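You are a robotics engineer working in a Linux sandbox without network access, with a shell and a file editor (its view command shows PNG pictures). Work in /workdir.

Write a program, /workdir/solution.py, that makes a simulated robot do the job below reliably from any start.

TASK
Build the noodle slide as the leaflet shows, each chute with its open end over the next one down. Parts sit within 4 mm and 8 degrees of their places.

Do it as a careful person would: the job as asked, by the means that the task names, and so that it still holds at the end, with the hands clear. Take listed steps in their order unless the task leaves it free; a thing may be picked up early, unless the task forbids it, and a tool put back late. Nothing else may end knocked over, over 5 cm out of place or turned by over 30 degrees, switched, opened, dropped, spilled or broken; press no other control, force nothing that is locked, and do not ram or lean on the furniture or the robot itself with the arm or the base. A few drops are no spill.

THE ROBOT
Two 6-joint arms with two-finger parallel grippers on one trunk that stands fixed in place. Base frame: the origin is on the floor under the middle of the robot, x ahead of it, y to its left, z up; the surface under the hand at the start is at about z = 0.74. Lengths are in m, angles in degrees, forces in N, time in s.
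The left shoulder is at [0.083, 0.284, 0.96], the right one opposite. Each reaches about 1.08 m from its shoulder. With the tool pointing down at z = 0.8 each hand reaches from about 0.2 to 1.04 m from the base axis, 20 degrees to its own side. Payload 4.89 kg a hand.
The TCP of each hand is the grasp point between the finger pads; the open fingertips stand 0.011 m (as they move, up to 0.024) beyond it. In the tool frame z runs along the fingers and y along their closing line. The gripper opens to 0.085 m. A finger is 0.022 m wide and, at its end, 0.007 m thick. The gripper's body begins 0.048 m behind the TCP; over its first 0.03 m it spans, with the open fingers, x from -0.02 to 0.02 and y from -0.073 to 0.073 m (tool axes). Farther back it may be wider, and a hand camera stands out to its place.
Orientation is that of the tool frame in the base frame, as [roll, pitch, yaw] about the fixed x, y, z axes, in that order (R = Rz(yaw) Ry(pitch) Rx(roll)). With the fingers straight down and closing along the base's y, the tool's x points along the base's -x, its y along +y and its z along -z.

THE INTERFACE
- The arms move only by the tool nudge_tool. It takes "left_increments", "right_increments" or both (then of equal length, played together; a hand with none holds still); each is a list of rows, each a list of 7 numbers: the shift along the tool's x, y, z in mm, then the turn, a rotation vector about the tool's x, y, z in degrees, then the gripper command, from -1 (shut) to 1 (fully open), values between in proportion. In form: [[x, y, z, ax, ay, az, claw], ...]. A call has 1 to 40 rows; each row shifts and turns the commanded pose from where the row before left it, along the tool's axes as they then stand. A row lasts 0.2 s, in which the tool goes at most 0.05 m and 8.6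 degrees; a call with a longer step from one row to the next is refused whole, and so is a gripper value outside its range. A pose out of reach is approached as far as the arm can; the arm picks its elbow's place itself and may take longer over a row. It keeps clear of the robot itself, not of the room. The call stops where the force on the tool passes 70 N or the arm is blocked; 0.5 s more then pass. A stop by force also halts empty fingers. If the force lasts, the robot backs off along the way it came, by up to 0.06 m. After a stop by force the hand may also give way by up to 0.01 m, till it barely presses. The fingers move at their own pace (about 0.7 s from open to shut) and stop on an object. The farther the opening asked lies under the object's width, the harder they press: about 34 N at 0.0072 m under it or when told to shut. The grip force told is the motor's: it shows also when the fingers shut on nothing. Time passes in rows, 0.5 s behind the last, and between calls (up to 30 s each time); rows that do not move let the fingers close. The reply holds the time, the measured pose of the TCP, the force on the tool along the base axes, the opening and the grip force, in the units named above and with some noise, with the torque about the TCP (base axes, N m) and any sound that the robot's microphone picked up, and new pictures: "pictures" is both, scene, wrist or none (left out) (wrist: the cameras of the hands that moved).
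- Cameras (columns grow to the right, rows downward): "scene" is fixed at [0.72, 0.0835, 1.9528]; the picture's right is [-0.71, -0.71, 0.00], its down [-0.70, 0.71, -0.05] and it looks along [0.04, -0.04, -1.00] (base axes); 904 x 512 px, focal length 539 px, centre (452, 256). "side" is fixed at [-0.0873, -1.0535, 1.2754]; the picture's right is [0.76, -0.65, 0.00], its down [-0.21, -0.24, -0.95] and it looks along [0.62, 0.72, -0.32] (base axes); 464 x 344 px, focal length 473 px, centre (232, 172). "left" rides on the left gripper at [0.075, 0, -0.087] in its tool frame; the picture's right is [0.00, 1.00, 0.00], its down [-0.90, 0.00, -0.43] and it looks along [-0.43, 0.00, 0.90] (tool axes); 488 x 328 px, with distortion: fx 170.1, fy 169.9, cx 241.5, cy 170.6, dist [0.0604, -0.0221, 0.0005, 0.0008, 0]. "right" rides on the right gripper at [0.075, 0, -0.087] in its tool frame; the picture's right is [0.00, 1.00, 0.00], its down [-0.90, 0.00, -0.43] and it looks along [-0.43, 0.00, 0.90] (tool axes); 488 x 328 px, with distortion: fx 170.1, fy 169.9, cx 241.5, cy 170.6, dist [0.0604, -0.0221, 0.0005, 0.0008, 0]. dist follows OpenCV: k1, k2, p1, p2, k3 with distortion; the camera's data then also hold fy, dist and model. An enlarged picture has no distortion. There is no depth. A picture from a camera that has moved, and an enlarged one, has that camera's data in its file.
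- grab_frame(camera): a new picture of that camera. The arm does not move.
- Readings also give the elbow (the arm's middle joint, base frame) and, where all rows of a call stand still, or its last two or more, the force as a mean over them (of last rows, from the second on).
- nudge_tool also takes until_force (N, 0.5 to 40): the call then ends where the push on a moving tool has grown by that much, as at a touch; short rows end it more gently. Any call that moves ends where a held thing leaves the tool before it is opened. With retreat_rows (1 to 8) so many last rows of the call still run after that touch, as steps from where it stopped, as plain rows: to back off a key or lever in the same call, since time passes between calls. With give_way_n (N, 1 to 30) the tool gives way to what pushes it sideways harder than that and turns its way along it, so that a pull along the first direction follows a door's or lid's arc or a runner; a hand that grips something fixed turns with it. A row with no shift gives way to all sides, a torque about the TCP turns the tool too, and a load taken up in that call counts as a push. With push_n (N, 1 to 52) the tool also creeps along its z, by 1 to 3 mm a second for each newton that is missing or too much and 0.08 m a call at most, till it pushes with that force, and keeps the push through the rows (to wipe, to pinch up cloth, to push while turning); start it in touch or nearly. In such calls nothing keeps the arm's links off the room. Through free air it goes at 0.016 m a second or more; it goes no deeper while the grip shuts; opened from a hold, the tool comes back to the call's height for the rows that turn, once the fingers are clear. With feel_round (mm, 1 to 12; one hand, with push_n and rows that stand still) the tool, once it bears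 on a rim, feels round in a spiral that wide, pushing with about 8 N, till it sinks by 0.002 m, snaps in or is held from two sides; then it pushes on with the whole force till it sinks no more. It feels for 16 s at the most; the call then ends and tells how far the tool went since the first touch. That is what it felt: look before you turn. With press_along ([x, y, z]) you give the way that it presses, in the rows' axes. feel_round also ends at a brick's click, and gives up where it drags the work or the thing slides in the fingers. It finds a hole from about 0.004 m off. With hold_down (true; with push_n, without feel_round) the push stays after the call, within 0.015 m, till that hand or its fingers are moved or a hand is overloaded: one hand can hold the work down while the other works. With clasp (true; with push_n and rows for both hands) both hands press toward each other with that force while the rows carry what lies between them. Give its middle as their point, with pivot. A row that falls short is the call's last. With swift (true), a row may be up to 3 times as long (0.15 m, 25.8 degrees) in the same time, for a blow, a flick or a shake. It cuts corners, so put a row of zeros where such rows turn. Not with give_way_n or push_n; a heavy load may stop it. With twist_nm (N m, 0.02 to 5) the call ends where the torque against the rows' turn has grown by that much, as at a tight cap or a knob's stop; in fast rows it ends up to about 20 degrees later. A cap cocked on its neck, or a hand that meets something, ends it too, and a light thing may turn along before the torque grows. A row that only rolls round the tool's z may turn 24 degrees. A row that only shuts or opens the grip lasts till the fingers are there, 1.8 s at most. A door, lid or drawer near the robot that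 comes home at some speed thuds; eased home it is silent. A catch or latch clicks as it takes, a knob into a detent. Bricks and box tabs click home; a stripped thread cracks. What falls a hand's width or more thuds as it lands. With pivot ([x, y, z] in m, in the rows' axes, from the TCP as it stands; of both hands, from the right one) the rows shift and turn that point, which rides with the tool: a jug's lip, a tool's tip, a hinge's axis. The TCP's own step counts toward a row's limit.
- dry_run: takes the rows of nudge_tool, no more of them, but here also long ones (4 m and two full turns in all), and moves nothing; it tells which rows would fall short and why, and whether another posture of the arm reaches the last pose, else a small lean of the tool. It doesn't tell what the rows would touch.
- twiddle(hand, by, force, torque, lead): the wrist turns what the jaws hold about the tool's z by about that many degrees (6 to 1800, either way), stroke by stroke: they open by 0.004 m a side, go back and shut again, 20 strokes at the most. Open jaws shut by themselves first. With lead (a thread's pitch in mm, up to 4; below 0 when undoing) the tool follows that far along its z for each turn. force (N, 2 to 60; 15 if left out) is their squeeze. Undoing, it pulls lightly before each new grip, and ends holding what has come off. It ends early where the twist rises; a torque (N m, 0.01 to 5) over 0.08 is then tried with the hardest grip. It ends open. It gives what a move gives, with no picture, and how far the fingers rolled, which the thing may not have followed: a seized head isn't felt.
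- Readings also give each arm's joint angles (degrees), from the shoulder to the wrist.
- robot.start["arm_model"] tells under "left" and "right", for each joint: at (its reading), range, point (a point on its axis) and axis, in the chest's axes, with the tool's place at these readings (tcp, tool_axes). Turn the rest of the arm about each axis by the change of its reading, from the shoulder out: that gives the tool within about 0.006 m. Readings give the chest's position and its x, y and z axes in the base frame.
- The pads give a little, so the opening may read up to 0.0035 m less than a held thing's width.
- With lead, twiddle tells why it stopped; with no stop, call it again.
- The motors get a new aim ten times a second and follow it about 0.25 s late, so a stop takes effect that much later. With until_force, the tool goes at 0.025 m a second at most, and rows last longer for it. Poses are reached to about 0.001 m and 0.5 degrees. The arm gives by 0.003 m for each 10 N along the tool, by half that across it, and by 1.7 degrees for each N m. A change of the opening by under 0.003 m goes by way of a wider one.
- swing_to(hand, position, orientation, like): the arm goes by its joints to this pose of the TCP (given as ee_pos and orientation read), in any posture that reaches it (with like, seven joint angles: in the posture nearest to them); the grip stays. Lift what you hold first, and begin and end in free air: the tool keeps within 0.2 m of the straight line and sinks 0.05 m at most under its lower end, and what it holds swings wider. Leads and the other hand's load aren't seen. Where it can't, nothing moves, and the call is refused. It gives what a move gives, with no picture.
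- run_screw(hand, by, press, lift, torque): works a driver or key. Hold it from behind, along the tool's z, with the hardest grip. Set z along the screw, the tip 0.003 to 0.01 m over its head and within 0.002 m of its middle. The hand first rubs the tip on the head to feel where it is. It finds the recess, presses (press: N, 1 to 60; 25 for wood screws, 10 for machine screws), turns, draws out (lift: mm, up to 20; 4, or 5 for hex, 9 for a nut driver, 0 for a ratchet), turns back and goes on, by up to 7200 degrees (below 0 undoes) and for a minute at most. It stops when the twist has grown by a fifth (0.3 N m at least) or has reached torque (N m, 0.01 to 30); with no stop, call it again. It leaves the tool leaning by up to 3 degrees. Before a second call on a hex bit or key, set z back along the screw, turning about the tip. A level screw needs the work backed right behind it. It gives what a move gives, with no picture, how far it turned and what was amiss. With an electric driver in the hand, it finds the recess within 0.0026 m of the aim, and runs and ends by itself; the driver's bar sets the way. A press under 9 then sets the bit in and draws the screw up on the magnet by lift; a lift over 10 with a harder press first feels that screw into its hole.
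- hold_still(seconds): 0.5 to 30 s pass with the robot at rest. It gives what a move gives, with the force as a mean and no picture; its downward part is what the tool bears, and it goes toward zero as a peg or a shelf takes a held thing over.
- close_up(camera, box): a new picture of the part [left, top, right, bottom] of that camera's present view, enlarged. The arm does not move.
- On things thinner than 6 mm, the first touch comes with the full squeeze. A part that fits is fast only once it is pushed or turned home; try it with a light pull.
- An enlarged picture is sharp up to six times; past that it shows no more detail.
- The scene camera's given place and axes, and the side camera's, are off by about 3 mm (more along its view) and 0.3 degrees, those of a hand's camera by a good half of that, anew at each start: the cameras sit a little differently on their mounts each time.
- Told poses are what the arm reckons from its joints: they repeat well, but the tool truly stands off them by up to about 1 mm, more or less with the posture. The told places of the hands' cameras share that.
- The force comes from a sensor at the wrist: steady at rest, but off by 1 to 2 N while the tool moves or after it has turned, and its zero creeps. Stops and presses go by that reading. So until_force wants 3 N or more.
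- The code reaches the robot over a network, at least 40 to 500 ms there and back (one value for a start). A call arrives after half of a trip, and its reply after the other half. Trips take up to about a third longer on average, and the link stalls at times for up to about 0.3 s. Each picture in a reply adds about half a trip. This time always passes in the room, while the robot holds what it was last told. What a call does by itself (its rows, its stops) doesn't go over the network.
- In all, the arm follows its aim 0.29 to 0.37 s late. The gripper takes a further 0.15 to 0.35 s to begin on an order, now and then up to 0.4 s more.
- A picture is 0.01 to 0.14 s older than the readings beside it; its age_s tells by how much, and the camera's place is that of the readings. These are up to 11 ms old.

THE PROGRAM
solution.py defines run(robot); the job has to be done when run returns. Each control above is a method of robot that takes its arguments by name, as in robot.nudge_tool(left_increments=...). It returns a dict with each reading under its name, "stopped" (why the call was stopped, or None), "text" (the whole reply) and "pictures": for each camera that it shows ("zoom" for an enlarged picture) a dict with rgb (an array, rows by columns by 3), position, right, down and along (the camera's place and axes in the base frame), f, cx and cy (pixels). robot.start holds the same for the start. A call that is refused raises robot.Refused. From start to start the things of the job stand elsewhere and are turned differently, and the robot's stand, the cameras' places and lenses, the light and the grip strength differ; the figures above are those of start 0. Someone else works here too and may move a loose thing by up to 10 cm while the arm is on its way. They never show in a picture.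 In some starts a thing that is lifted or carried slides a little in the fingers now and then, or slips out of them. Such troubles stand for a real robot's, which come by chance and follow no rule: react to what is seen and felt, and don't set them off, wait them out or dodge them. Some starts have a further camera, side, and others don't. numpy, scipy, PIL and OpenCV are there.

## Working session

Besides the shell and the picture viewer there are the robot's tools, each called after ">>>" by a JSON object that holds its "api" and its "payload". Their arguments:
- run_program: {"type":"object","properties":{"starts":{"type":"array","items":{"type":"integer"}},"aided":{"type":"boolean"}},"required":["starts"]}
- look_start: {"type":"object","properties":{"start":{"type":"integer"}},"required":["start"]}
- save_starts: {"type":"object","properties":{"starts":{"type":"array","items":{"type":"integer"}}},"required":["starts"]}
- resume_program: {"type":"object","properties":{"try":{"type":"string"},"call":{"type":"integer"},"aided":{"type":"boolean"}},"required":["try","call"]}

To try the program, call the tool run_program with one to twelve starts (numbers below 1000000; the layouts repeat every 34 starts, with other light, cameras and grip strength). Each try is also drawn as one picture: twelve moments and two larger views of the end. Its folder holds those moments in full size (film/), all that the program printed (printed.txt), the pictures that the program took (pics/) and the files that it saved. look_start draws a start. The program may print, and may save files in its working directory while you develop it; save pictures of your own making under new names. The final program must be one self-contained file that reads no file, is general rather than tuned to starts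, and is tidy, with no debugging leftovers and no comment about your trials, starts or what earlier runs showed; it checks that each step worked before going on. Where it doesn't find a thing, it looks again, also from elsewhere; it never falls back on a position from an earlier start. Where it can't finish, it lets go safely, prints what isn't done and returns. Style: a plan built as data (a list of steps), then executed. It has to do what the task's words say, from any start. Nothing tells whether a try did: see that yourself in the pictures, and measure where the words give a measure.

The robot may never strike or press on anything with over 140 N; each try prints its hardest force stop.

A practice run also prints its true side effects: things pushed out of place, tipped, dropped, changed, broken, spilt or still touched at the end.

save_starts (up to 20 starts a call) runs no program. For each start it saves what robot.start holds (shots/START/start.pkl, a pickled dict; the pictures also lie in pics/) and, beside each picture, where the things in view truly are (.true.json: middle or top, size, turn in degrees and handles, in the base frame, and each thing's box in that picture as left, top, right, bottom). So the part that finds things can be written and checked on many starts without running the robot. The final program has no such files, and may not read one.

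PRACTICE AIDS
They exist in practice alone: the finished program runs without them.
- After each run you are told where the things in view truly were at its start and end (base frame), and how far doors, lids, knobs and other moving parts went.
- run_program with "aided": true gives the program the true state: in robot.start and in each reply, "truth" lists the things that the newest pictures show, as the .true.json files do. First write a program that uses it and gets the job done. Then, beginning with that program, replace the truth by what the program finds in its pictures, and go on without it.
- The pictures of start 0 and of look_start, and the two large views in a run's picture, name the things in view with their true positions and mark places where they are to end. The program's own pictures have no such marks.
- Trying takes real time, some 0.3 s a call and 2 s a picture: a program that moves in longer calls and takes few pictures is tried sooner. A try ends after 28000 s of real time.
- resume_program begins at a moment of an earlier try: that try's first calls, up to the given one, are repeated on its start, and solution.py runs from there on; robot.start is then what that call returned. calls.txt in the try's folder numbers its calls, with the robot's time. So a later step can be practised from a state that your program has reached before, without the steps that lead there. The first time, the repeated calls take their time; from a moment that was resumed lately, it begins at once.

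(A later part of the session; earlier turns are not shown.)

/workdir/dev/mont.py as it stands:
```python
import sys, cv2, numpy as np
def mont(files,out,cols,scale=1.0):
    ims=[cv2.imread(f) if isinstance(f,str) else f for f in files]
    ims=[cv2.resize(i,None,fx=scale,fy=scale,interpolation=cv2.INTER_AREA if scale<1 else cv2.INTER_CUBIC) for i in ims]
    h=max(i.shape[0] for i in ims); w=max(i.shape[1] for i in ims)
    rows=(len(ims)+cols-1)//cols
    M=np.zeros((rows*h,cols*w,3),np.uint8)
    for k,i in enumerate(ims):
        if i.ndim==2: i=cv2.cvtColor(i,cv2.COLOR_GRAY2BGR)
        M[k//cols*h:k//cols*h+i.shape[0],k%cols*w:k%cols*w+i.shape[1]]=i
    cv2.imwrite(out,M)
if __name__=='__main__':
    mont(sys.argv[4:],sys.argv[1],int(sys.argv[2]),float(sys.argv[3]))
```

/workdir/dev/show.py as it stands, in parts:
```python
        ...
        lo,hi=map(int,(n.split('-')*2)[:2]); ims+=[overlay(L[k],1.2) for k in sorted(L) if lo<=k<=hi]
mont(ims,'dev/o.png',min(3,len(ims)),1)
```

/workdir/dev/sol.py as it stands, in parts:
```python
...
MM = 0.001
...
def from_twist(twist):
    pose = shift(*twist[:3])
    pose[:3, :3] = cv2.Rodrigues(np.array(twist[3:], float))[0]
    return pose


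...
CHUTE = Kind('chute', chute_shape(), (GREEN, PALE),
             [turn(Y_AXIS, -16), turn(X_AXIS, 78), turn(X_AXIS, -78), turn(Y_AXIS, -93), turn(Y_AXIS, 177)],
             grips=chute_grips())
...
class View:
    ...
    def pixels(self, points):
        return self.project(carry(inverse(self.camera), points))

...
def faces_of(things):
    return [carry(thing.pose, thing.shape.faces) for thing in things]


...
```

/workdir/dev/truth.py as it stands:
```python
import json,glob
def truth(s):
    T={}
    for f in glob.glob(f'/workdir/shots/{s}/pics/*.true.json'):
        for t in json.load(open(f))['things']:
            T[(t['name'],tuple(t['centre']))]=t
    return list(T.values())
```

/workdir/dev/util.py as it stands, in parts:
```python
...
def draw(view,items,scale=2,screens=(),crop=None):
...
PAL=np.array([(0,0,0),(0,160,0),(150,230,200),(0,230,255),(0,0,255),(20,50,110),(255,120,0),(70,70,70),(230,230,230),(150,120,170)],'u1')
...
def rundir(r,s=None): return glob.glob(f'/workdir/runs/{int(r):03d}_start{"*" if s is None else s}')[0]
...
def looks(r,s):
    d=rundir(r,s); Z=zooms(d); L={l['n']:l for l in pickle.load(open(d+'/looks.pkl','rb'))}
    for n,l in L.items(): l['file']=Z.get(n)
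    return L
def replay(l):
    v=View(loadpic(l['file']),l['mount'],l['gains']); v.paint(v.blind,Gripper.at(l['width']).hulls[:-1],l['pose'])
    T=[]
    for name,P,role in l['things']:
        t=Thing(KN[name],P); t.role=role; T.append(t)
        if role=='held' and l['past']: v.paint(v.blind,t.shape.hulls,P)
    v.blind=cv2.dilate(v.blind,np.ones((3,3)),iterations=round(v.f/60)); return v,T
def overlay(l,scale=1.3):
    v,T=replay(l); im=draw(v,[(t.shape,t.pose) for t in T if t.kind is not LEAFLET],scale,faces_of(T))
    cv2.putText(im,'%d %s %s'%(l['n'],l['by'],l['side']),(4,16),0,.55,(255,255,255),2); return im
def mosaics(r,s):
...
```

>>> {"api": "run_program", "payload": {"starts": [2,4,5,8,13,14,15,16], "aided": true}}

```text
start 2: the program ran to its end; ended at 1016 s after 504 calls; force stops 0; side effects: none; picture: runs/014_start2/film.png
truly, at the start (base frame, m): noodle slide base middle [0.855, 0.052, 0.765], turned -85.0 degrees; short post middle [0.61, 0.38, 0.764], turned -172.0 degrees; chute middle [0.697, -0.216, 0.765], turned -90.0 degrees; long post middle [0.687, 0.055, 0.782], turned 89.0 degrees; chute middle [0.776, -0.216, 0.765], turned -90.0 degrees; long post middle [0.696, 0.138, 0.782], turned 7.0 degrees; short post middle [1.057, 0.366, 0.764], turned -13.0 degrees; chute middle [0.855, -0.216, 0.765], turned -90.0 degrees; long post middle [0.732, 0.287, 0.786], turned 14.0 degrees; long post middle [0.895, 0.272, 0.786], turned -12.0 degrees; chute middle [1.003, -0.312, 0.761], turned -55.0 degrees; long post middle [0.755, 0.336, 0.786], turned -118.0 degrees; long post middle [0.705, 0.525, 0.782], turned -82.0 degrees; short post middle [0.856, 0.528, 0.764], turned -34.0 degrees; spout middle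 [0.862, -0.471, 0.759], turned -157.0 degrees; water wheel middle [0.905, -0.34, 0.769], turned -90.0 degrees
truly, at the end (base frame, m): noodle slide base middle [0.855, 0.052, 0.765], turned -85.0 degrees; short post middle [0.83, -0.027, 0.778], turned -175.0 degrees; chute middle [0.83, -0.032, 0.811], turned 95.0 degrees; long post middle [0.941, -0.006, 0.796], turned -175.0 degrees; chute middle [0.94, -0.002, 0.883], turned -85.0 degrees; long post middle [0.898, -0.07, 0.796], turned 4.0 degrees; short post middle [0.941, -0.006, 0.85], turned 5.0 degrees; chute middle [0.902, -0.069, 0.847], turned -175.0 degrees; long post middle [0.924, 0.19, 0.796], turned 5.0 degrees; long post middle [0.932, 0.099, 0.796], turned -84.0 degrees; chute middle [0.931, 0.103, 0.919], turned -85.0 degrees; long post middle [0.924, 0.19, 0.868], turned -88.0 degrees; long post middle [0.932, 0.099, 0.868], turned -175.0 degrees; short post middle [0.924, 0.19, 0.922], turned -176.0 degrees; spout middle [0.925, 0.174, 0.953], turned -87.0 degrees; water wheel middle [0.822, 0.061, 0.782], turned -85.0 degrees
Setback: the cup is not between the fingers
 504  1013 END cpu 59 built 16

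start 4: the program ran to its end; ended at 959 s after 489 calls; force stops 0; side effects: none; picture: runs/014_start4/film.png
truly, at the start (base frame, m): noodle slide base middle [0.833, -0.052, 0.765], turned -90.0 degrees; short post middle [0.806, 0.489, 0.764], turned -10.0 degrees; chute middle [0.711, -0.457, 0.765], turned -4.0 degrees; long post middle [0.622, 0.204, 0.782], turned -111.0 degrees; chute middle [0.758, -0.328, 0.765], turned -84.0 degrees; long post middle [0.686, 0.376, 0.786], turned 93.0 degrees; short post middle [0.658, 0.463, 0.764], turned 102.0 degrees; chute middle [0.855, -0.316, 0.765], turned -90.0 degrees; long post middle [0.897, 0.164, 0.786], turned -120.0 degrees; long post middle [0.637, 0.139, 0.782], turned -100.0 degrees; chute middle [1.041, -0.359, 0.762], turned -176.0 degrees; long post middle [1.06, 0.219, 0.782], turned 26.0 degrees; long post middle [0.809, 0.182, 0.786], turned -100.0 degrees; short post middle [0.657, 0.049, 0.764], turned -27.0 degrees; spout middle [0.828, -0.552, 0.759], turned -82.0 degrees; water wheel middle [0.905, -0.44, 0.769], turned -90.0 degrees
truly, at the end (base frame, m): noodle slide base middle [0.833, -0.052, 0.765], turned -90.0 degrees; short post middle [0.913, 0.08, 0.922], turned 0.0 degrees; chute middle [0.8, -0.132, 0.811], turned 90.0 degrees; long post middle [0.913, -0.117, 0.796], turned 180.0 degrees; chute middle [0.913, -0.112, 0.883], turned -90.0 degrees; long post middle [0.865, -0.176, 0.796], turned 91.0 degrees; short post middle [0.913, -0.116, 0.85], turned 0.0 degrees; chute middle [0.87, -0.177, 0.847], turned -179.0 degrees; long post middle [0.913, 0.08, 0.868], turned -90.0 degrees; long post middle [0.912, -0.011, 0.796], turned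 -90.0 degrees; chute middle [0.912, -0.006, 0.919], turned -90.0 degrees; long post middle [0.912, -0.011, 0.868], turned 0.0 degrees; long post middle [0.912, 0.08, 0.796], turned -179.0 degrees; short post middle [0.801, -0.128, 0.778], turned 0.0 degrees; spout middle [0.913, 0.063, 0.953], turned -90.0 degrees; water wheel middle [0.8, -0.04, 0.782], turned -90.0 degrees
Setback: the cup is not between the fingers
Setback: the spout cannot be put in place as it is held
 489   956 END cpu 54 built 16

start 5: the program ran to its end; ended at 995 s after 509 calls; force stops 0; side effects: none; picture: runs/014_start5/film.png
truly, at the start (base frame, m): noodle slide base middle [0.85, 0.05, 0.765], turned -88.0 degrees; short post middle [0.647, 0.205, 0.764], turned 35.0 degrees; chute middle [0.697, -0.216, 0.765], turned -90.0 degrees; long post middle [0.815, 0.373, 0.786], turned 13.0 degrees; chute middle [0.776, -0.216, 0.765], turned -90.0 degrees; long post middle [0.621, 0.37, 0.782], turned -101.0 degrees; short post middle [0.669, 0.047, 0.764], turned 113.0 degrees; chute middle [0.992, -0.32, 0.762], turned -91.0 degrees; long post middle [0.724, 0.396, 0.786], turned 112.0 degrees; long post middle [0.914, 0.295, 0.786], turned -146.0 degrees; chute middle [1.03, -0.221, 0.762], turned 176.0 degrees; long post middle [0.685, 0.567, 0.782], turned 154.0 degrees; long post middle [0.697, 0.317, 0.786], turned 3.0 degrees; short post middle [0.996, 0.298, 0.764], turned -173.0 degrees; spout middle [0.799, -0.363, 0.763], turned -99.0 degrees; water wheel middle [0.905, -0.34, 0.769], turned -90.0 degrees
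truly, at the end (base frame, m): noodle slide base middle [0.85, 0.05, 0.765], turned -88.0 degrees; short post middle [0.927, 0.183, 0.922], turned -88.0 degrees; chute middle [0.82, -0.032, 0.811], turned 91.0 degrees; long post middle [0.932, -0.013, 0.796], turned 2.0 degrees; chute middle [0.889, -0.074, 0.847], turned -178.0 degrees; long post middle [0.927, 0.184, 0.868], turned -88.0 degrees; short post middle [0.82, -0.028, 0.778], turned 91.0 degrees; chute middle [0.931, -0.008, 0.883], turned -88.0 degrees; long post middle [0.929, 0.092, 0.868], turned 2.0 degrees; long post middle [0.929, 0.092, 0.796], turned -88.0 degrees; chute middle [0.928, 0.096, 0.919], turned -88.0 degrees; long post middle [0.885, -0.074, 0.796], turned -178.0 degrees; long post middle [0.927, 0.184, 0.796], turned 2.0 degrees; short post middle [0.931, -0.013, 0.85], turned -178.0 degrees; spout middle [0.928, 0.167, 0.953], turned -88.0 degrees; water wheel middle [0.818, 0.06, 0.782], turned -88.0 degrees
Setback: the chute is not in the fingers
Setback: the right arm was stopped: stopped in row 1 (right hand): the held thing left the tool; the commanded pose is now the measured one
Setback: no grip is free on a chute
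 509   993 END cpu 66 built 16

start 8: the program ran to its end; ended at 763 s after 422 calls; force stops 0; side effects: none; picture: runs/014_start8/film.png
truly, at the start (base frame, m): noodle slide base middle [0.85, -0.097, 0.765], turned -89.0 degrees; short post middle [0.796, 0.135, 0.768], turned -58.0 degrees; chute middle [0.635, -0.308, 0.761], turned -89.0 degrees; long post middle [0.719, 0.248, 0.786], turned 86.0 degrees; chute middle [0.789, -0.419, 0.765], turned -94.0 degrees; long post middle [0.784, 0.236, 0.786], turned 107.0 degrees; short post middle [0.68, -0.09, 0.764], turned 169.0 degrees; chute middle [0.855, -0.366, 0.765], turned -90.0 degrees; long post middle [0.706, -0.031, 0.782], turned -52.0 degrees; long post middle [0.926, 0.252, 0.786], turned 95.0 degrees; chute middle [1.092, -0.381, 0.761], turned -90.0 degrees; long post middle [0.647, 0.074, 0.782], turned -20.0 degrees; long post middle [0.758, 0.4, 0.782], turned 61.0 degrees; short post middle [0.637, 0.226, 0.764], turned 169.0 degrees; spout middle [0.671, -0.519, 0.763], turned -168.0 degrees; water wheel middle [0.905, -0.49, 0.769], turned -90.0 degrees
truly, at the end (base frame, m): noodle slide base middle [0.85, -0.097, 0.765], turned -89.0 degrees; short post middle [0.929, 0.035, 0.922], turned -90.0 degrees; chute middle [0.887, -0.222, 0.847], turned -179.0 degrees; long post middle [0.93, -0.161, 0.796], turned 91.0 degrees; chute middle [0.819, -0.179, 0.811], turned 91.0 degrees; long post middle [0.883, -0.222, 0.796], turned 91.0 degrees; short post middle [0.819, -0.175, 0.778], turned -179.0 degrees; chute middle [0.93, -0.158, 0.883], turned -89.0 degrees; long post middle [0.93, -0.056, 0.796], turned 0.0 degrees; long post middle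 [0.93, -0.056, 0.868], turned 91.0 degrees; chute middle [1.106, -0.442, 0.761], turned -91.0 degrees; long post middle [0.929, 0.035, 0.796], turned 91.0 degrees; long post middle [0.929, 0.035, 0.868], turned 91.0 degrees; short post middle [0.93, -0.162, 0.85], turned -179.0 degrees; spout middle [0.671, -0.519, 0.763], turned -168.0 degrees; water wheel middle [0.817, -0.086, 0.782], turned -90.0 degrees
Setback: the chute is not between the fingers
Setback: no grip is free on a chute
Setback: no grip is free on a chute
Setback: no grip is free on a chute
Setback: no grip is free on a chute
Setback: no grip is free on a chute
Not done: the chute on the second peg (step 8)
Not done: the spout on the first peg (step 9)
 422   749 END cpu 53 built 14

start 13: the program ran to its end; ended at 914 s after 451 calls; force stops 0; side effects: none; picture: runs/014_start13/film.png
truly, at the start (base frame, m): noodle slide base middle [0.817, 0.045, 0.765], turned 180.0 degrees; short post middle [0.818, 0.362, 0.768], turned 126.0 degrees; chute middle [0.723, -0.435, 0.761], turned 24.0 degrees; long post middle [0.628, 0.134, 0.782], turned 132.0 degrees; chute middle [0.776, -0.216, 0.765], turned -90.0 degrees; long post middle [0.701, 0.592, 0.782], turned 10.0 degrees; short post middle [0.917, 0.201, 0.764], turned 68.0 degrees; chute middle [0.855, -0.216, 0.765], turned -90.0 degrees; long post middle [0.794, 0.196, 0.782], turned 98.0 degrees; long post middle [1.022, 0.329, 0.782], turned 50.0 degrees; chute middle [1.013, -0.328, 0.761], turned -100.0 degrees; long post middle [0.9, 0.586, 0.782], turned 108.0 degrees; long post middle [0.653, 0.198, 0.782], turned 142.0 degrees; short post middle [0.957, 0.453, 0.768], turned 33.0 degrees;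 spout middle [0.794, -0.332, 0.763], turned -96.0 degrees; water wheel middle [0.905, -0.34, 0.769], turned -90.0 degrees
truly, at the end (base frame, m): noodle slide base middle [0.817, 0.045, 0.765], turned 180.0 degrees; short post middle [0.741, 0.077, 0.778], turned 90.0 degrees; chute middle [0.736, 0.077, 0.811], turned -1.0 degrees; long post middle [0.949, -0.036, 0.796], turned -180.0 degrees; chute middle [0.757, -0.035, 0.883], turned 180.0 degrees; long post middle [0.857, -0.036, 0.868], turned -90.0 degrees; short post middle [0.949, -0.035, 0.922], turned 0.0 degrees; chute middle [0.693, 0.009, 0.847], turned 90.0 degrees; long post middle [0.752, -0.035, 0.796], turned 90.0 degrees; long post middle [0.949, -0.036, 0.868], turned 1.0 degrees; chute middle [0.862, -0.036, 0.919], turned 180.0 degrees; long post middle [0.857, -0.036, 0.796], turned 90.0 degrees; long post middle [0.693, 0.014, 0.796], turned 90.0 degrees; short post middle [0.752, -0.035, 0.85], turned 0.0 degrees; spout middle [0.932, -0.035, 0.953], turned 180.0 degrees; water wheel middle [0.829, 0.077, 0.782], turned 0.0 degrees
Setback: the short post is not between the fingers
 451   910 END cpu 47 built 16

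start 14: the program ran to its end; ended at 1017 s after 457 calls; force stops 0; side effects: none; picture: runs/014_start14/film.png
truly, at the start (base frame, m): noodle slide base middle [0.853, 0.058, 0.765], turned -92.0 degrees; short post middle [1.034, 0.435, 0.764], turned 32.0 degrees; chute middle [0.692, -0.171, 0.765], turned -144.0 degrees; long post middle [0.914, 0.451, 0.786], turned 107.0 degrees; chute middle [0.786, -0.209, 0.765], turned -102.0 degrees; long post middle [0.817, 0.51, 0.782], turned -140.0 degrees; short post middle [0.653, 0.07, 0.764], turned 81.0 degrees; chute middle [0.781, -0.43, 0.761], turned 169.0 degrees; long post middle [0.676, -0.016, 0.782], turned 166.0 degrees; long post middle [0.756, 0.561, 0.782], turned 116.0 degrees; chute middle [0.941, -0.242, 0.765], turned -102.0 degrees; long post middle [0.75, 0.417, 0.786], turned 139.0 degrees; long post middle [0.639, 0.175, 0.782], turned 120.0 degrees; short post middle [0.627, 0.403, 0.764], turned -85.0 degrees; spout middle [1.037, -0.363, 0.759], turned -122.0 degrees; water wheel middle [0.886, -0.357, 0.769], turned -102.0 degrees
truly, at the end (base frame, m): noodle slide base middle [0.854, 0.058, 0.765], turned -92.0 degrees; short post middle [0.931, -0.009, 0.85], turned -2.0 degrees; chute middle [0.82, -0.023, 0.811], turned 88.0 degrees; long post middle [0.934, 0.096, 0.796], turned 89.0 degrees; chute middle [0.931, -0.005, 0.883], turned -92.0 degrees; long post middle [0.937, 0.188, 0.868], turned 178.0 degrees; short post middle [0.82, -0.018, 0.778], turned 88.0 degrees; chute middle [0.887, -0.068, 0.847], turned 178.0 degrees; long post middle [0.932, -0.009, 0.796], turned 177.0 degrees; long post middle [0.934, 0.095, 0.868], turned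 -1.0 degrees; chute middle [0.934, 0.1, 0.919], turned -91.0 degrees; long post middle [0.882, -0.068, 0.796], turned 89.0 degrees; long post middle [0.937, 0.188, 0.796], turned 178.0 degrees; short post middle [0.937, 0.188, 0.922], turned 178.0 degrees; spout middle [0.937, 0.171, 0.953], turned -92.0 degrees; water wheel middle [0.824, 0.07, 0.782], turned -92.0 degrees
 457  1011 END cpu 43 built 16

start 15: the program ran to its end; ended at 968 s after 475 calls; force stops 0; side effects: none; picture: runs/014_start15/film.png
truly, at the start (base frame, m): noodle slide base middle [0.886, -0.151, 0.765], turned -91.0 degrees; short post middle [1.006, 0.121, 0.768], turned 61.0 degrees; chute middle [0.71, -0.271, 0.761], turned 81.0 degrees; long post middle [0.932, 0.144, 0.786], turned 10.0 degrees; chute middle [0.777, -0.393, 0.765], turned -164.0 degrees; long post middle [0.796, 0.196, 0.786], turned -8.0 degrees; short post middle [0.676, -0.039, 0.764], turned 130.0 degrees; chute middle [0.947, -0.654, 0.761], turned -174.0 degrees; long post middle [0.705, -0.166, 0.782], turned 39.0 degrees; long post middle [0.927, 0.253, 0.786], turned 96.0 degrees; chute middle [0.973, -0.4, 0.765], turned -128.0 degrees; long post middle [0.737, -0.01, 0.782], turned 19.0 degrees; long post middle [0.725, -0.106, 0.782], turned -128.0 degrees; short post middle [1.069, 0.227, 0.764], turned 65.0 degrees; spout middle [0.827, -0.524, 0.763], turned 26.0 degrees; water wheel middle [0.955, -0.54, 0.769], turned -90.0 degrees
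truly, at the end (base frame, m): noodle slide base middle [0.886, -0.151, 0.765], turned -91.0 degrees; short post middle [0.969, -0.021, 0.922], turned 89.0 degrees; chute middle [0.92, -0.277, 0.847], turned 179.0 degrees; long post middle [0.967, -0.113, 0.868], turned -1.0 degrees; chute middle [0.852, -0.231, 0.811], turned 89.0 degrees; long post middle [0.915, -0.277, 0.796], turned -1.0 degrees; short post middle [0.852, -0.227, 0.778], turned 89.0 degrees; chute middle [0.965, -0.213, 0.883], turned -92.0 degrees; long post middle [0.969, -0.021, 0.796], turned -1.0 degrees; long post middle [0.969, -0.021, 0.868], turned 90.0 degrees; chute middle [0.967, -0.108, 0.919], turned -91.0 degrees; long post middle [0.967, -0.113, 0.796], turned -2.0 degrees; long post middle [0.964, -0.218, 0.796], turned -91.0 degrees; short post middle [0.964, -0.218, 0.85], turned 88.0 degrees; spout middle [0.969, -0.037, 0.953], turned -91.0 degrees; water wheel middle [0.855, -0.138, 0.782], turned -91.0 degrees
 475   964 END cpu 49 built 16

start 16: the program ran to its end; ended at 836 s after 456 calls; force stops 0; side effects: none; picture: runs/014_start16/film.png
truly, at the start (base frame, m): noodle slide base middle [0.808, -0.106, 0.765], turned -2.0 degrees; short post middle [0.681, 0.086, 0.764], turned -144.0 degrees; chute middle [0.765, -0.307, 0.765], turned 73.0 degrees; long post middle [0.898, 0.104, 0.782], turned 100.0 degrees; chute middle [0.813, -0.532, 0.761], turned -75.0 degrees; long post middle [0.621, 0.312, 0.782], turned 109.0 degrees; short post middle [0.688, 0.468, 0.764], turned 156.0 degrees; chute middle [0.855, -0.316, 0.765], turned -90.0 degrees; long post middle [0.787, 0.429, 0.782], turned 11.0 degrees; long post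 middle [0.809, 0.271, 0.786], turned 179.0 degrees; chute middle [1.101, -0.411, 0.761], turned 97.0 degrees; long post middle [0.909, 0.043, 0.782], turned -119.0 degrees; long post middle [0.717, 0.324, 0.786], turned 155.0 degrees; short post middle [0.715, 0.169, 0.768], turned 178.0 degrees; spout middle [0.663, -0.54, 0.759], turned -140.0 degrees; water wheel middle [0.905, -0.44, 0.769], turned -90.0 degrees
truly, at the end (base frame, m): noodle slide base middle [0.808, -0.106, 0.765], turned -2.0 degrees; short post middle [0.884, -0.14, 0.778], turned 178.0 degrees; chute middle [0.935, -0.073, 0.847], turned -92.0 degrees; long post middle [0.876, -0.028, 0.796], turned 89.0 degrees; chute middle [0.872, -0.029, 0.883], turned -2.0 degrees; long post middle [0.935, -0.078, 0.796], turned 88.0 degrees; short post middle [0.876, -0.029, 0.85], turned -2.0 degrees; chute middle [0.889, -0.141, 0.811], turned 178.0 degrees; long post middle [0.679, -0.022, 0.868], turned -2.0 degrees; long post middle [0.679, -0.022, 0.796], turned 178.0 degrees; chute middle [0.767, -0.024, 0.919], turned -2.0 degrees; long post middle [0.771, -0.025, 0.868], turned -92.0 degrees; long post middle [0.771, -0.025, 0.796], turned 88.0 degrees; short post middle [0.679, -0.022, 0.922], turned 178.0 degrees; spout middle [0.696, -0.022, 0.953], turned -1.0 degrees; water wheel middle [0.795, -0.137, 0.782], turned 178.0 degrees
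 456   834 END cpu 42 built 16
```

```bash
cd /workdir; for s in 4 5 8; do echo == $s; grep -E -B4 -A3 "SETBACK" runs/014_start$s/log.txt | cut -c1-230 | head -48; done; grep -h -A3 "took w[5-8]\.[0-9]" runs/014_start16/log.txt | grep -E "took|hold|lower" | cut -c1-200
```

```text
== 4
  68   120 BUILT 2 water wheel forks [0.75] [0.5 -0.3 -1.7 | 0.0 -0.0 -0.8] ERR [0.3 0.3 0.3] y0.1 t0.0/11
  68   120   choose 0.0s ('left', 'cup', '(901.6 301.8 742.0 y-3.7 t0.1)', 'w6 c0.0 slant 8', False)
  71   134   inspect 1 [0.74, 0.73] (901.2 299.7 743.9 y-4.3 t0.1) 
  71   134   choose 0.0s ('left', 'cup', '(901.2 299.7 743.9 y-4.3 t0.1)', 'w6 c0.0 slant 8', False)
  74   138 SETBACK the cup is not between the fingers [] (901.2 299.7 743.9 y-3.9 t0.1)
  89   167 audit [0.6, 0.04] 1
  89   167 survey 2s base (831.9 -51.4 740.0 y-90.0 t0.0) leaflet (1029.2 -64.9 745.7 y2.6 t1.2) missing [] built 1 odd [('chute', '(1029.5 -360.8 745.5 y-175.8 t15.7)'), ('chute', '(760.7 -333.0 742.5 y-84.9 t4.3)')]
  89   167   choose 0.0s ('left', 'cup', '(866.3 307.7 742.0 y-1.7 t0.1)', 'w6 c0.0 slant 8', False)
--
 431   851   choose 0.0s ('right', 'spout', '(825.5 -534.8 739.4 y-82.5 t0.0)', 'w30 c0.4 slant 30', False)
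 439   866   took w30.0 [-0.8 -0.0 -0.6 | -0.4 0.3 -0.1]
 443   877   seat [0.69, 0.68, 0.72] base (831.8 -50.3 740.0 y-90.0 t0.0) [-130.7 80.7 194.0 | -0.0 0.0 0.1]
 444   877   hold [0.63, 0.68] False w30.0 [0.7 1.2 -1.5 | 2.6 -1.2 2.3] loose [0.7 1.2 -1.5 | 2.6 -1.2 2.3] ERR [-0.3  0.6  0.3] y0.0 t1.8/1
 444   877 SETBACK the spout cannot be put in place as it is held [0.63, 0.68] (910.2 97.0 962.5 y-93.0 t1.8)
 450   895 put away
 458   903 audit [0.84, 0.88, 0.83, 0.81, 0.7, 0.68, 0.6] 15
 458   903 survey 2s base (831.8 -51.4 740.1 y-89.8 t0.0) leaflet (1029.2 -64.8 745.7 y2.7 t1.2) missing [] built 15 odd []
== 5
 384   715 BUILT 7 chute third peg [0.72] [-1.0 0.1 -0.4 | 0.4 0.4 0.4] ERR [-0.1 -1.2 -0.6] y-0.5 t0.0/0
 384   715   choose 0.0s ('right', 'chute', '(1018.2 -218.1 746.4 y175.7 t16.1)', 'w4 c5.7 slant 29', False)
 390   731   inspect 3 [0.75, 0.75, 0.78, 0.78, 0.78] (1019.8 -218.7 744.4 y175.5 t16.3) ERR [-0.6  0.4  0.7] y-0.5 t16.3/16
 390   731   choose 0.0s ('right', 'chute', '(1019.8 -218.7 744.4 y175.5 t16.3)', 'w4 c5.7 slant 29', False)
 398   748 SETBACK the chute is not in the fingers [] (1019.8 -218.7 744.4 y175.5 t16.3)
 399   748    stopped: stopped in row 1 (right hand): the held thing left the tool; the commanded pose is now the measured one
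 399   748 SETBACK the right arm was stopped: stopped in row 1 (right hand): the held thing left the tool; the commanded pose is now the measured one [] (1019.8 -218.7 744.4 y175.5 t16.3)
 412   774 audit [0.83, 0.85, 0.79, 0.68, 0.63, 0.73, 0.67, 0.15] 14
 412   774 survey 7s base (848.9 49.3 740.1 y-88.5 t0.0) leaflet (1004.1 44.1 745.1 y2.0 t1.2) missing [] built 14 odd []
 412   774   choose 1.7s None
 415   794   inspect 1 [0.08, 0.6] (850.7 -1.5 755.0 y91.3 t0.0) ERR [ 30.8  26.2 -35.7] y0.3 t0.0/0
 415   794   choose 1.8s None
 415   794 SETBACK no grip is free on a chute [] (850.7 -1.5 755.0 y91.3 t0.0)
 428   821 audit [0.82, 0.85, 0.79, 0.68, 0.63, 0.73, 0.65, 0.16] 14
 428   821 survey 7s base (848.9 49.3 740.1 y-88.5 t0.0) leaflet (1004.1 44.1 745.1 y2.0 t1.2) missing [] built 14 odd [('chute', '(1018.5 -215.3 746.2 y173.2 t16.2)')]
 428   821   choose 0.0s ('right', 'chute', '(1018.5 -215.3 746.2 y173.2 t16.2)', 'w4 c5.7 slant 31', False)
== 8
  46    62 survey 9s base (849.2 -98.2 740.0 y-89.3 t0.0) leaflet (1014.3 -67.0 744.7 y-6.4 t1.1) missing [] built 0 odd []
  46    62   choose 0.1s ('right', 'chute', '(1090.7 -385.4 742.4 y-89.5 t0.1)', 'w6 c7.2 slant 27', '(1007.2 -578.7 740.0 y-60.0 t0.0)')
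  48    73   inspect 1 [0.77, 0.77] (1090.8 -385.8 741.5 y-89.3 t0.0) ERR [-1.2 -0.5  0.8] y0.7 t0.0/0
  48    73   choose 0.1s ('right', 'chute', '(1090.8 -385.8 741.5 y-89.3 t0.0)', 'w6 c7.2 slant 27', '(1007.2 -578.7 740.0 y-60.0 t0.0)')
  51    78 SETBACK the chute is not between the fingers [] (1090.8 -385.7 741.5 y-89.3 t0.1)
  62    90 audit [] 0
  62    90 survey 2s base (849.2 -98.2 740.0 y-89.3 t0.0) leaflet (1014.3 -67.0 744.7 y-6.4 t1.1) missing [] built 0 odd []
  62    90   choose 0.0s None
--
 391   734 BUILT 7 chute third peg [0.67] [0.6 0.2 -0.1 | 0.3 -0.2 0.3] ERR [ 0.4  0.2 -0.7] y-0.4 t0.0/0
 391   734   choose 0.7s None
 393   740   inspect 1 [0.79, 0.79] (1105.2 -447.0 740.4 y-90.5 t0.0) ERR [-0.8 -0.6 -0.2] y0.5 t0.0/0
 393   740   choose 0.5s None
 393   740 SETBACK no grip is free on a chute [] (1105.2 -447.0 740.4 y-90.5 t0.0)
 401   749 audit [0.86, 0.78, 0.79, 0.67, 0.63, 0.65, 0.56] 14
 401   749 survey 2s base (849.3 -98.3 740.0 y-89.3 t0.0) leaflet (1014.4 -67.0 744.7 y-6.4 t1.1) missing [] built 14 odd []
 401   749   choose 0.5s None
 401   749 SETBACK no grip is free on a chute [] (816.3 -86.8 782.0 y-89.9 t0.0)
 408   749 audit [0.86, 0.78, 0.79, 0.67, 0.62, 0.65, 0.61] 14
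 408   749 survey 2s base (849.3 -98.3 740.0 y-89.3 t0.0) leaflet (1014.4 -67.0 744.6 y-6.4 t1.1) missing [] built 14 odd []
 408   749   choose 0.5s None
 408   749 SETBACK no grip is free on a chute [] (816.3 -86.8 782.0 y-90.0 t0.0)
 415   749 audit [0.86, 0.78, 0.79, 0.67, 0.62, 0.65, 0.6] 14
 415   749 survey 2s base (849.3 -98.3 740.1 y-89.3 t0.0) leaflet (1014.4 -67.0 744.7 y-6.4 t1.1) missing [] built 14 odd []
 415   749   choose 0.5s None
 415   749 SETBACK no grip is free on a chute [] (816.3 -86.8 782.0 y-90.1 t0.0)
 422   749 audit [0.86, 0.79, 0.79, 0.68, 0.62, 0.65, 0.59] 14
 422   749 survey 2s base (849.3 -98.3 740.0 y-89.3 t0.0) leaflet (1014.4 -67.0 744.7 y-6.4 t1.1) missing [] built 14 odd []
 422   749   choose 0.5s None
 422   749 SETBACK no grip is free on a chute [] (816.3 -86.8 782.0 y-90.0 t0.0)
 422   749 END cpu 53 built 14
  56    89   took w5.3 [-0.7 0.0 0.3 | 0.3 -0.1 -0.2]
  58    94   hold [0.68, 0.77] 0.78 w5.3 [-0.0 1.6 3.5 | 7.7 0.5 1.1] loose [-0.2 1.9 9.1 | 12.3 0.7 0.9] ERR [ 1.2  0.1 -2. ] y-0.3 t7.3/6
  62   101   lower short -1.2 off [-0.2 0.3 -1.2 | 0.2 0.1 0.2] F [0.0, 0.0, 0.5]
```

View /workdir/runs/014_start5/film.png

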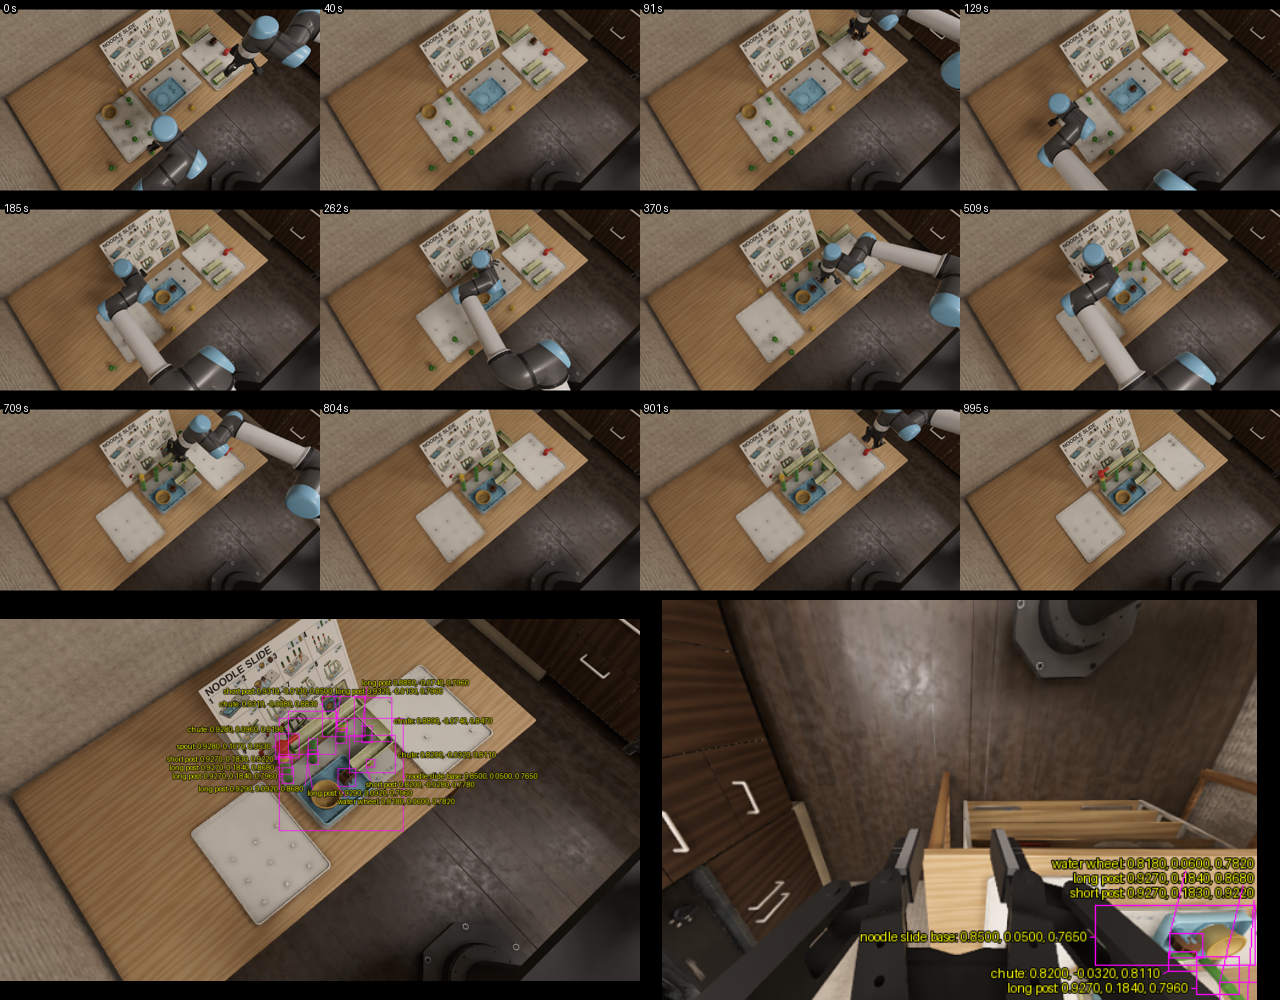

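```bash
cd /workdir && sed -n '/^ 428/,/^ 470/p' runs/014_start5/log.txt | cut -c1-200 | head -14; cat > dev/t.py <<'E'
from util import *
L=looks(14,5); print([(n,l['by']) for n,l in L.items() if 384<n<430])
M=list(mosaics(14,5)); v=M[1]; l=L[415]; _,T=replay(l)
import re
m=[float(x) for x in re.findall(r'-?\d+\.\d+',open(rundir(14,5)+'/log.txt').readline())][12:18]; v.mount=from_twist(np.r_[np.array(m[:3])*MM,np.radians(m[3:])])
im=draw(v,[(t.shape,t.pose) for t in T if t.kind in (CHUTE,)],1,faces_of(T)); c=tuple(map(float,v.pixels(np.array([.9,-.05,.8]))))
lab=PAL[v.labels]
mont([cv2.getRectSubPix(im,(700,600),c),cv2.getRectSubPix(lab,(700,600),c)]+[overlay(L[n],1.4) for n in (396,415) if n in L],'dev/o.png',2,1)
E
python3 dev/t.py
```

```text
 428   821 audit [0.82, 0.85, 0.79, 0.68, 0.63, 0.73, 0.65, 0.16] 14
 428   821 survey 7s base (848.9 49.3 740.1 y-88.5 t0.0) leaflet (1004.1 44.1 745.1 y2.0 t1.2) missing [] built 14 odd [('chute', '(1018.5 -215.3 746.2 y173.2 t16.2)')]
 428   821   choose 0.0s ('right', 'chute', '(1018.5 -215.3 746.2 y173.2 t16.2)', 'w4 c5.7 slant 31', False)
 435   852   inspect 3 [0.74, 0.74, 0.74, 0.74, 0.74] (1019.3 -215.8 744.0 y173.2 t16.2) ERR [-1.9  0.2  0.3] y0.2 t16.2/16
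 435   852   choose 0.0s ('right', 'chute', '(1019.3 -215.8 744.0 y173.2 t16.2)', 'w4 c5.7 slant 31', False)
 443   869   took w4.3 [1.1 0.0 0.3 | -0.5 0.1 -0.1]
 446   877   seat [0.52, 0.52, 0.81] base (848.3 49.1 740.0 y-88.5 t0.0) [-39.5 80.9 158.0 | -0.0 0.0 0.2]
 447   877   hold [0.72, 0.74] False w4.3 [1.4 -0.2 1.4 | -1.2 -1.1 1.2] loose [1.4 -0.1 2.8 | -0.4 -1.6 0.5] ERR [ 0.9 -1.  -1.1] y-0.5 t2.0/5
 452   886   lower short -0.0 off [0.7 0.2 -0.0 | 0.2 0.1 -0.1] F [0.7, 0.4, 1.7]
 456   892 BUILT 8 chute second peg [0.66] [0.4 1.0 -0.6 | 0.5 -0.0 0.6] ERR [-0.4 -0.4 -0.7] y-0.5 t0.0/0
 456   892   choose 0.9s ('right', 'spout', '(801.4 -350.0 741.9 y-99.2 t0.1)', 'w30 c0.0 slant 0', '(705.0 176.3 740.0 y-90.0 t0.0)')
 458   901   inspect 1 [0.62, 0.62] (801.4 -347.9 743.4 y-98.8 t0.2) ERR [-0.2 -1.  -0.7] y0.2 t0.2/0
 458   901   choose 0.9s ('right', 'spout', '(801.4 -347.9 743.4 y-98.8 t0.2)', 'w30 c0.0 slant 0', '(705.0 176.3 740.0 y-90.0 t0.0)')
 466   916   took w29.9 [0.7 0.0 -1.0 | -0.1 -0.1 -0.1]
[(386, 'inspect'), (388, '<genexpr>'), (390, '<genexpr>'), (393, 'take'), (395, 'take'), (410, '<genexpr>'), (412, '<genexpr>'), (415, 'inspect'), (426, '<genexpr>'), (428, '<genexpr>')]
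```

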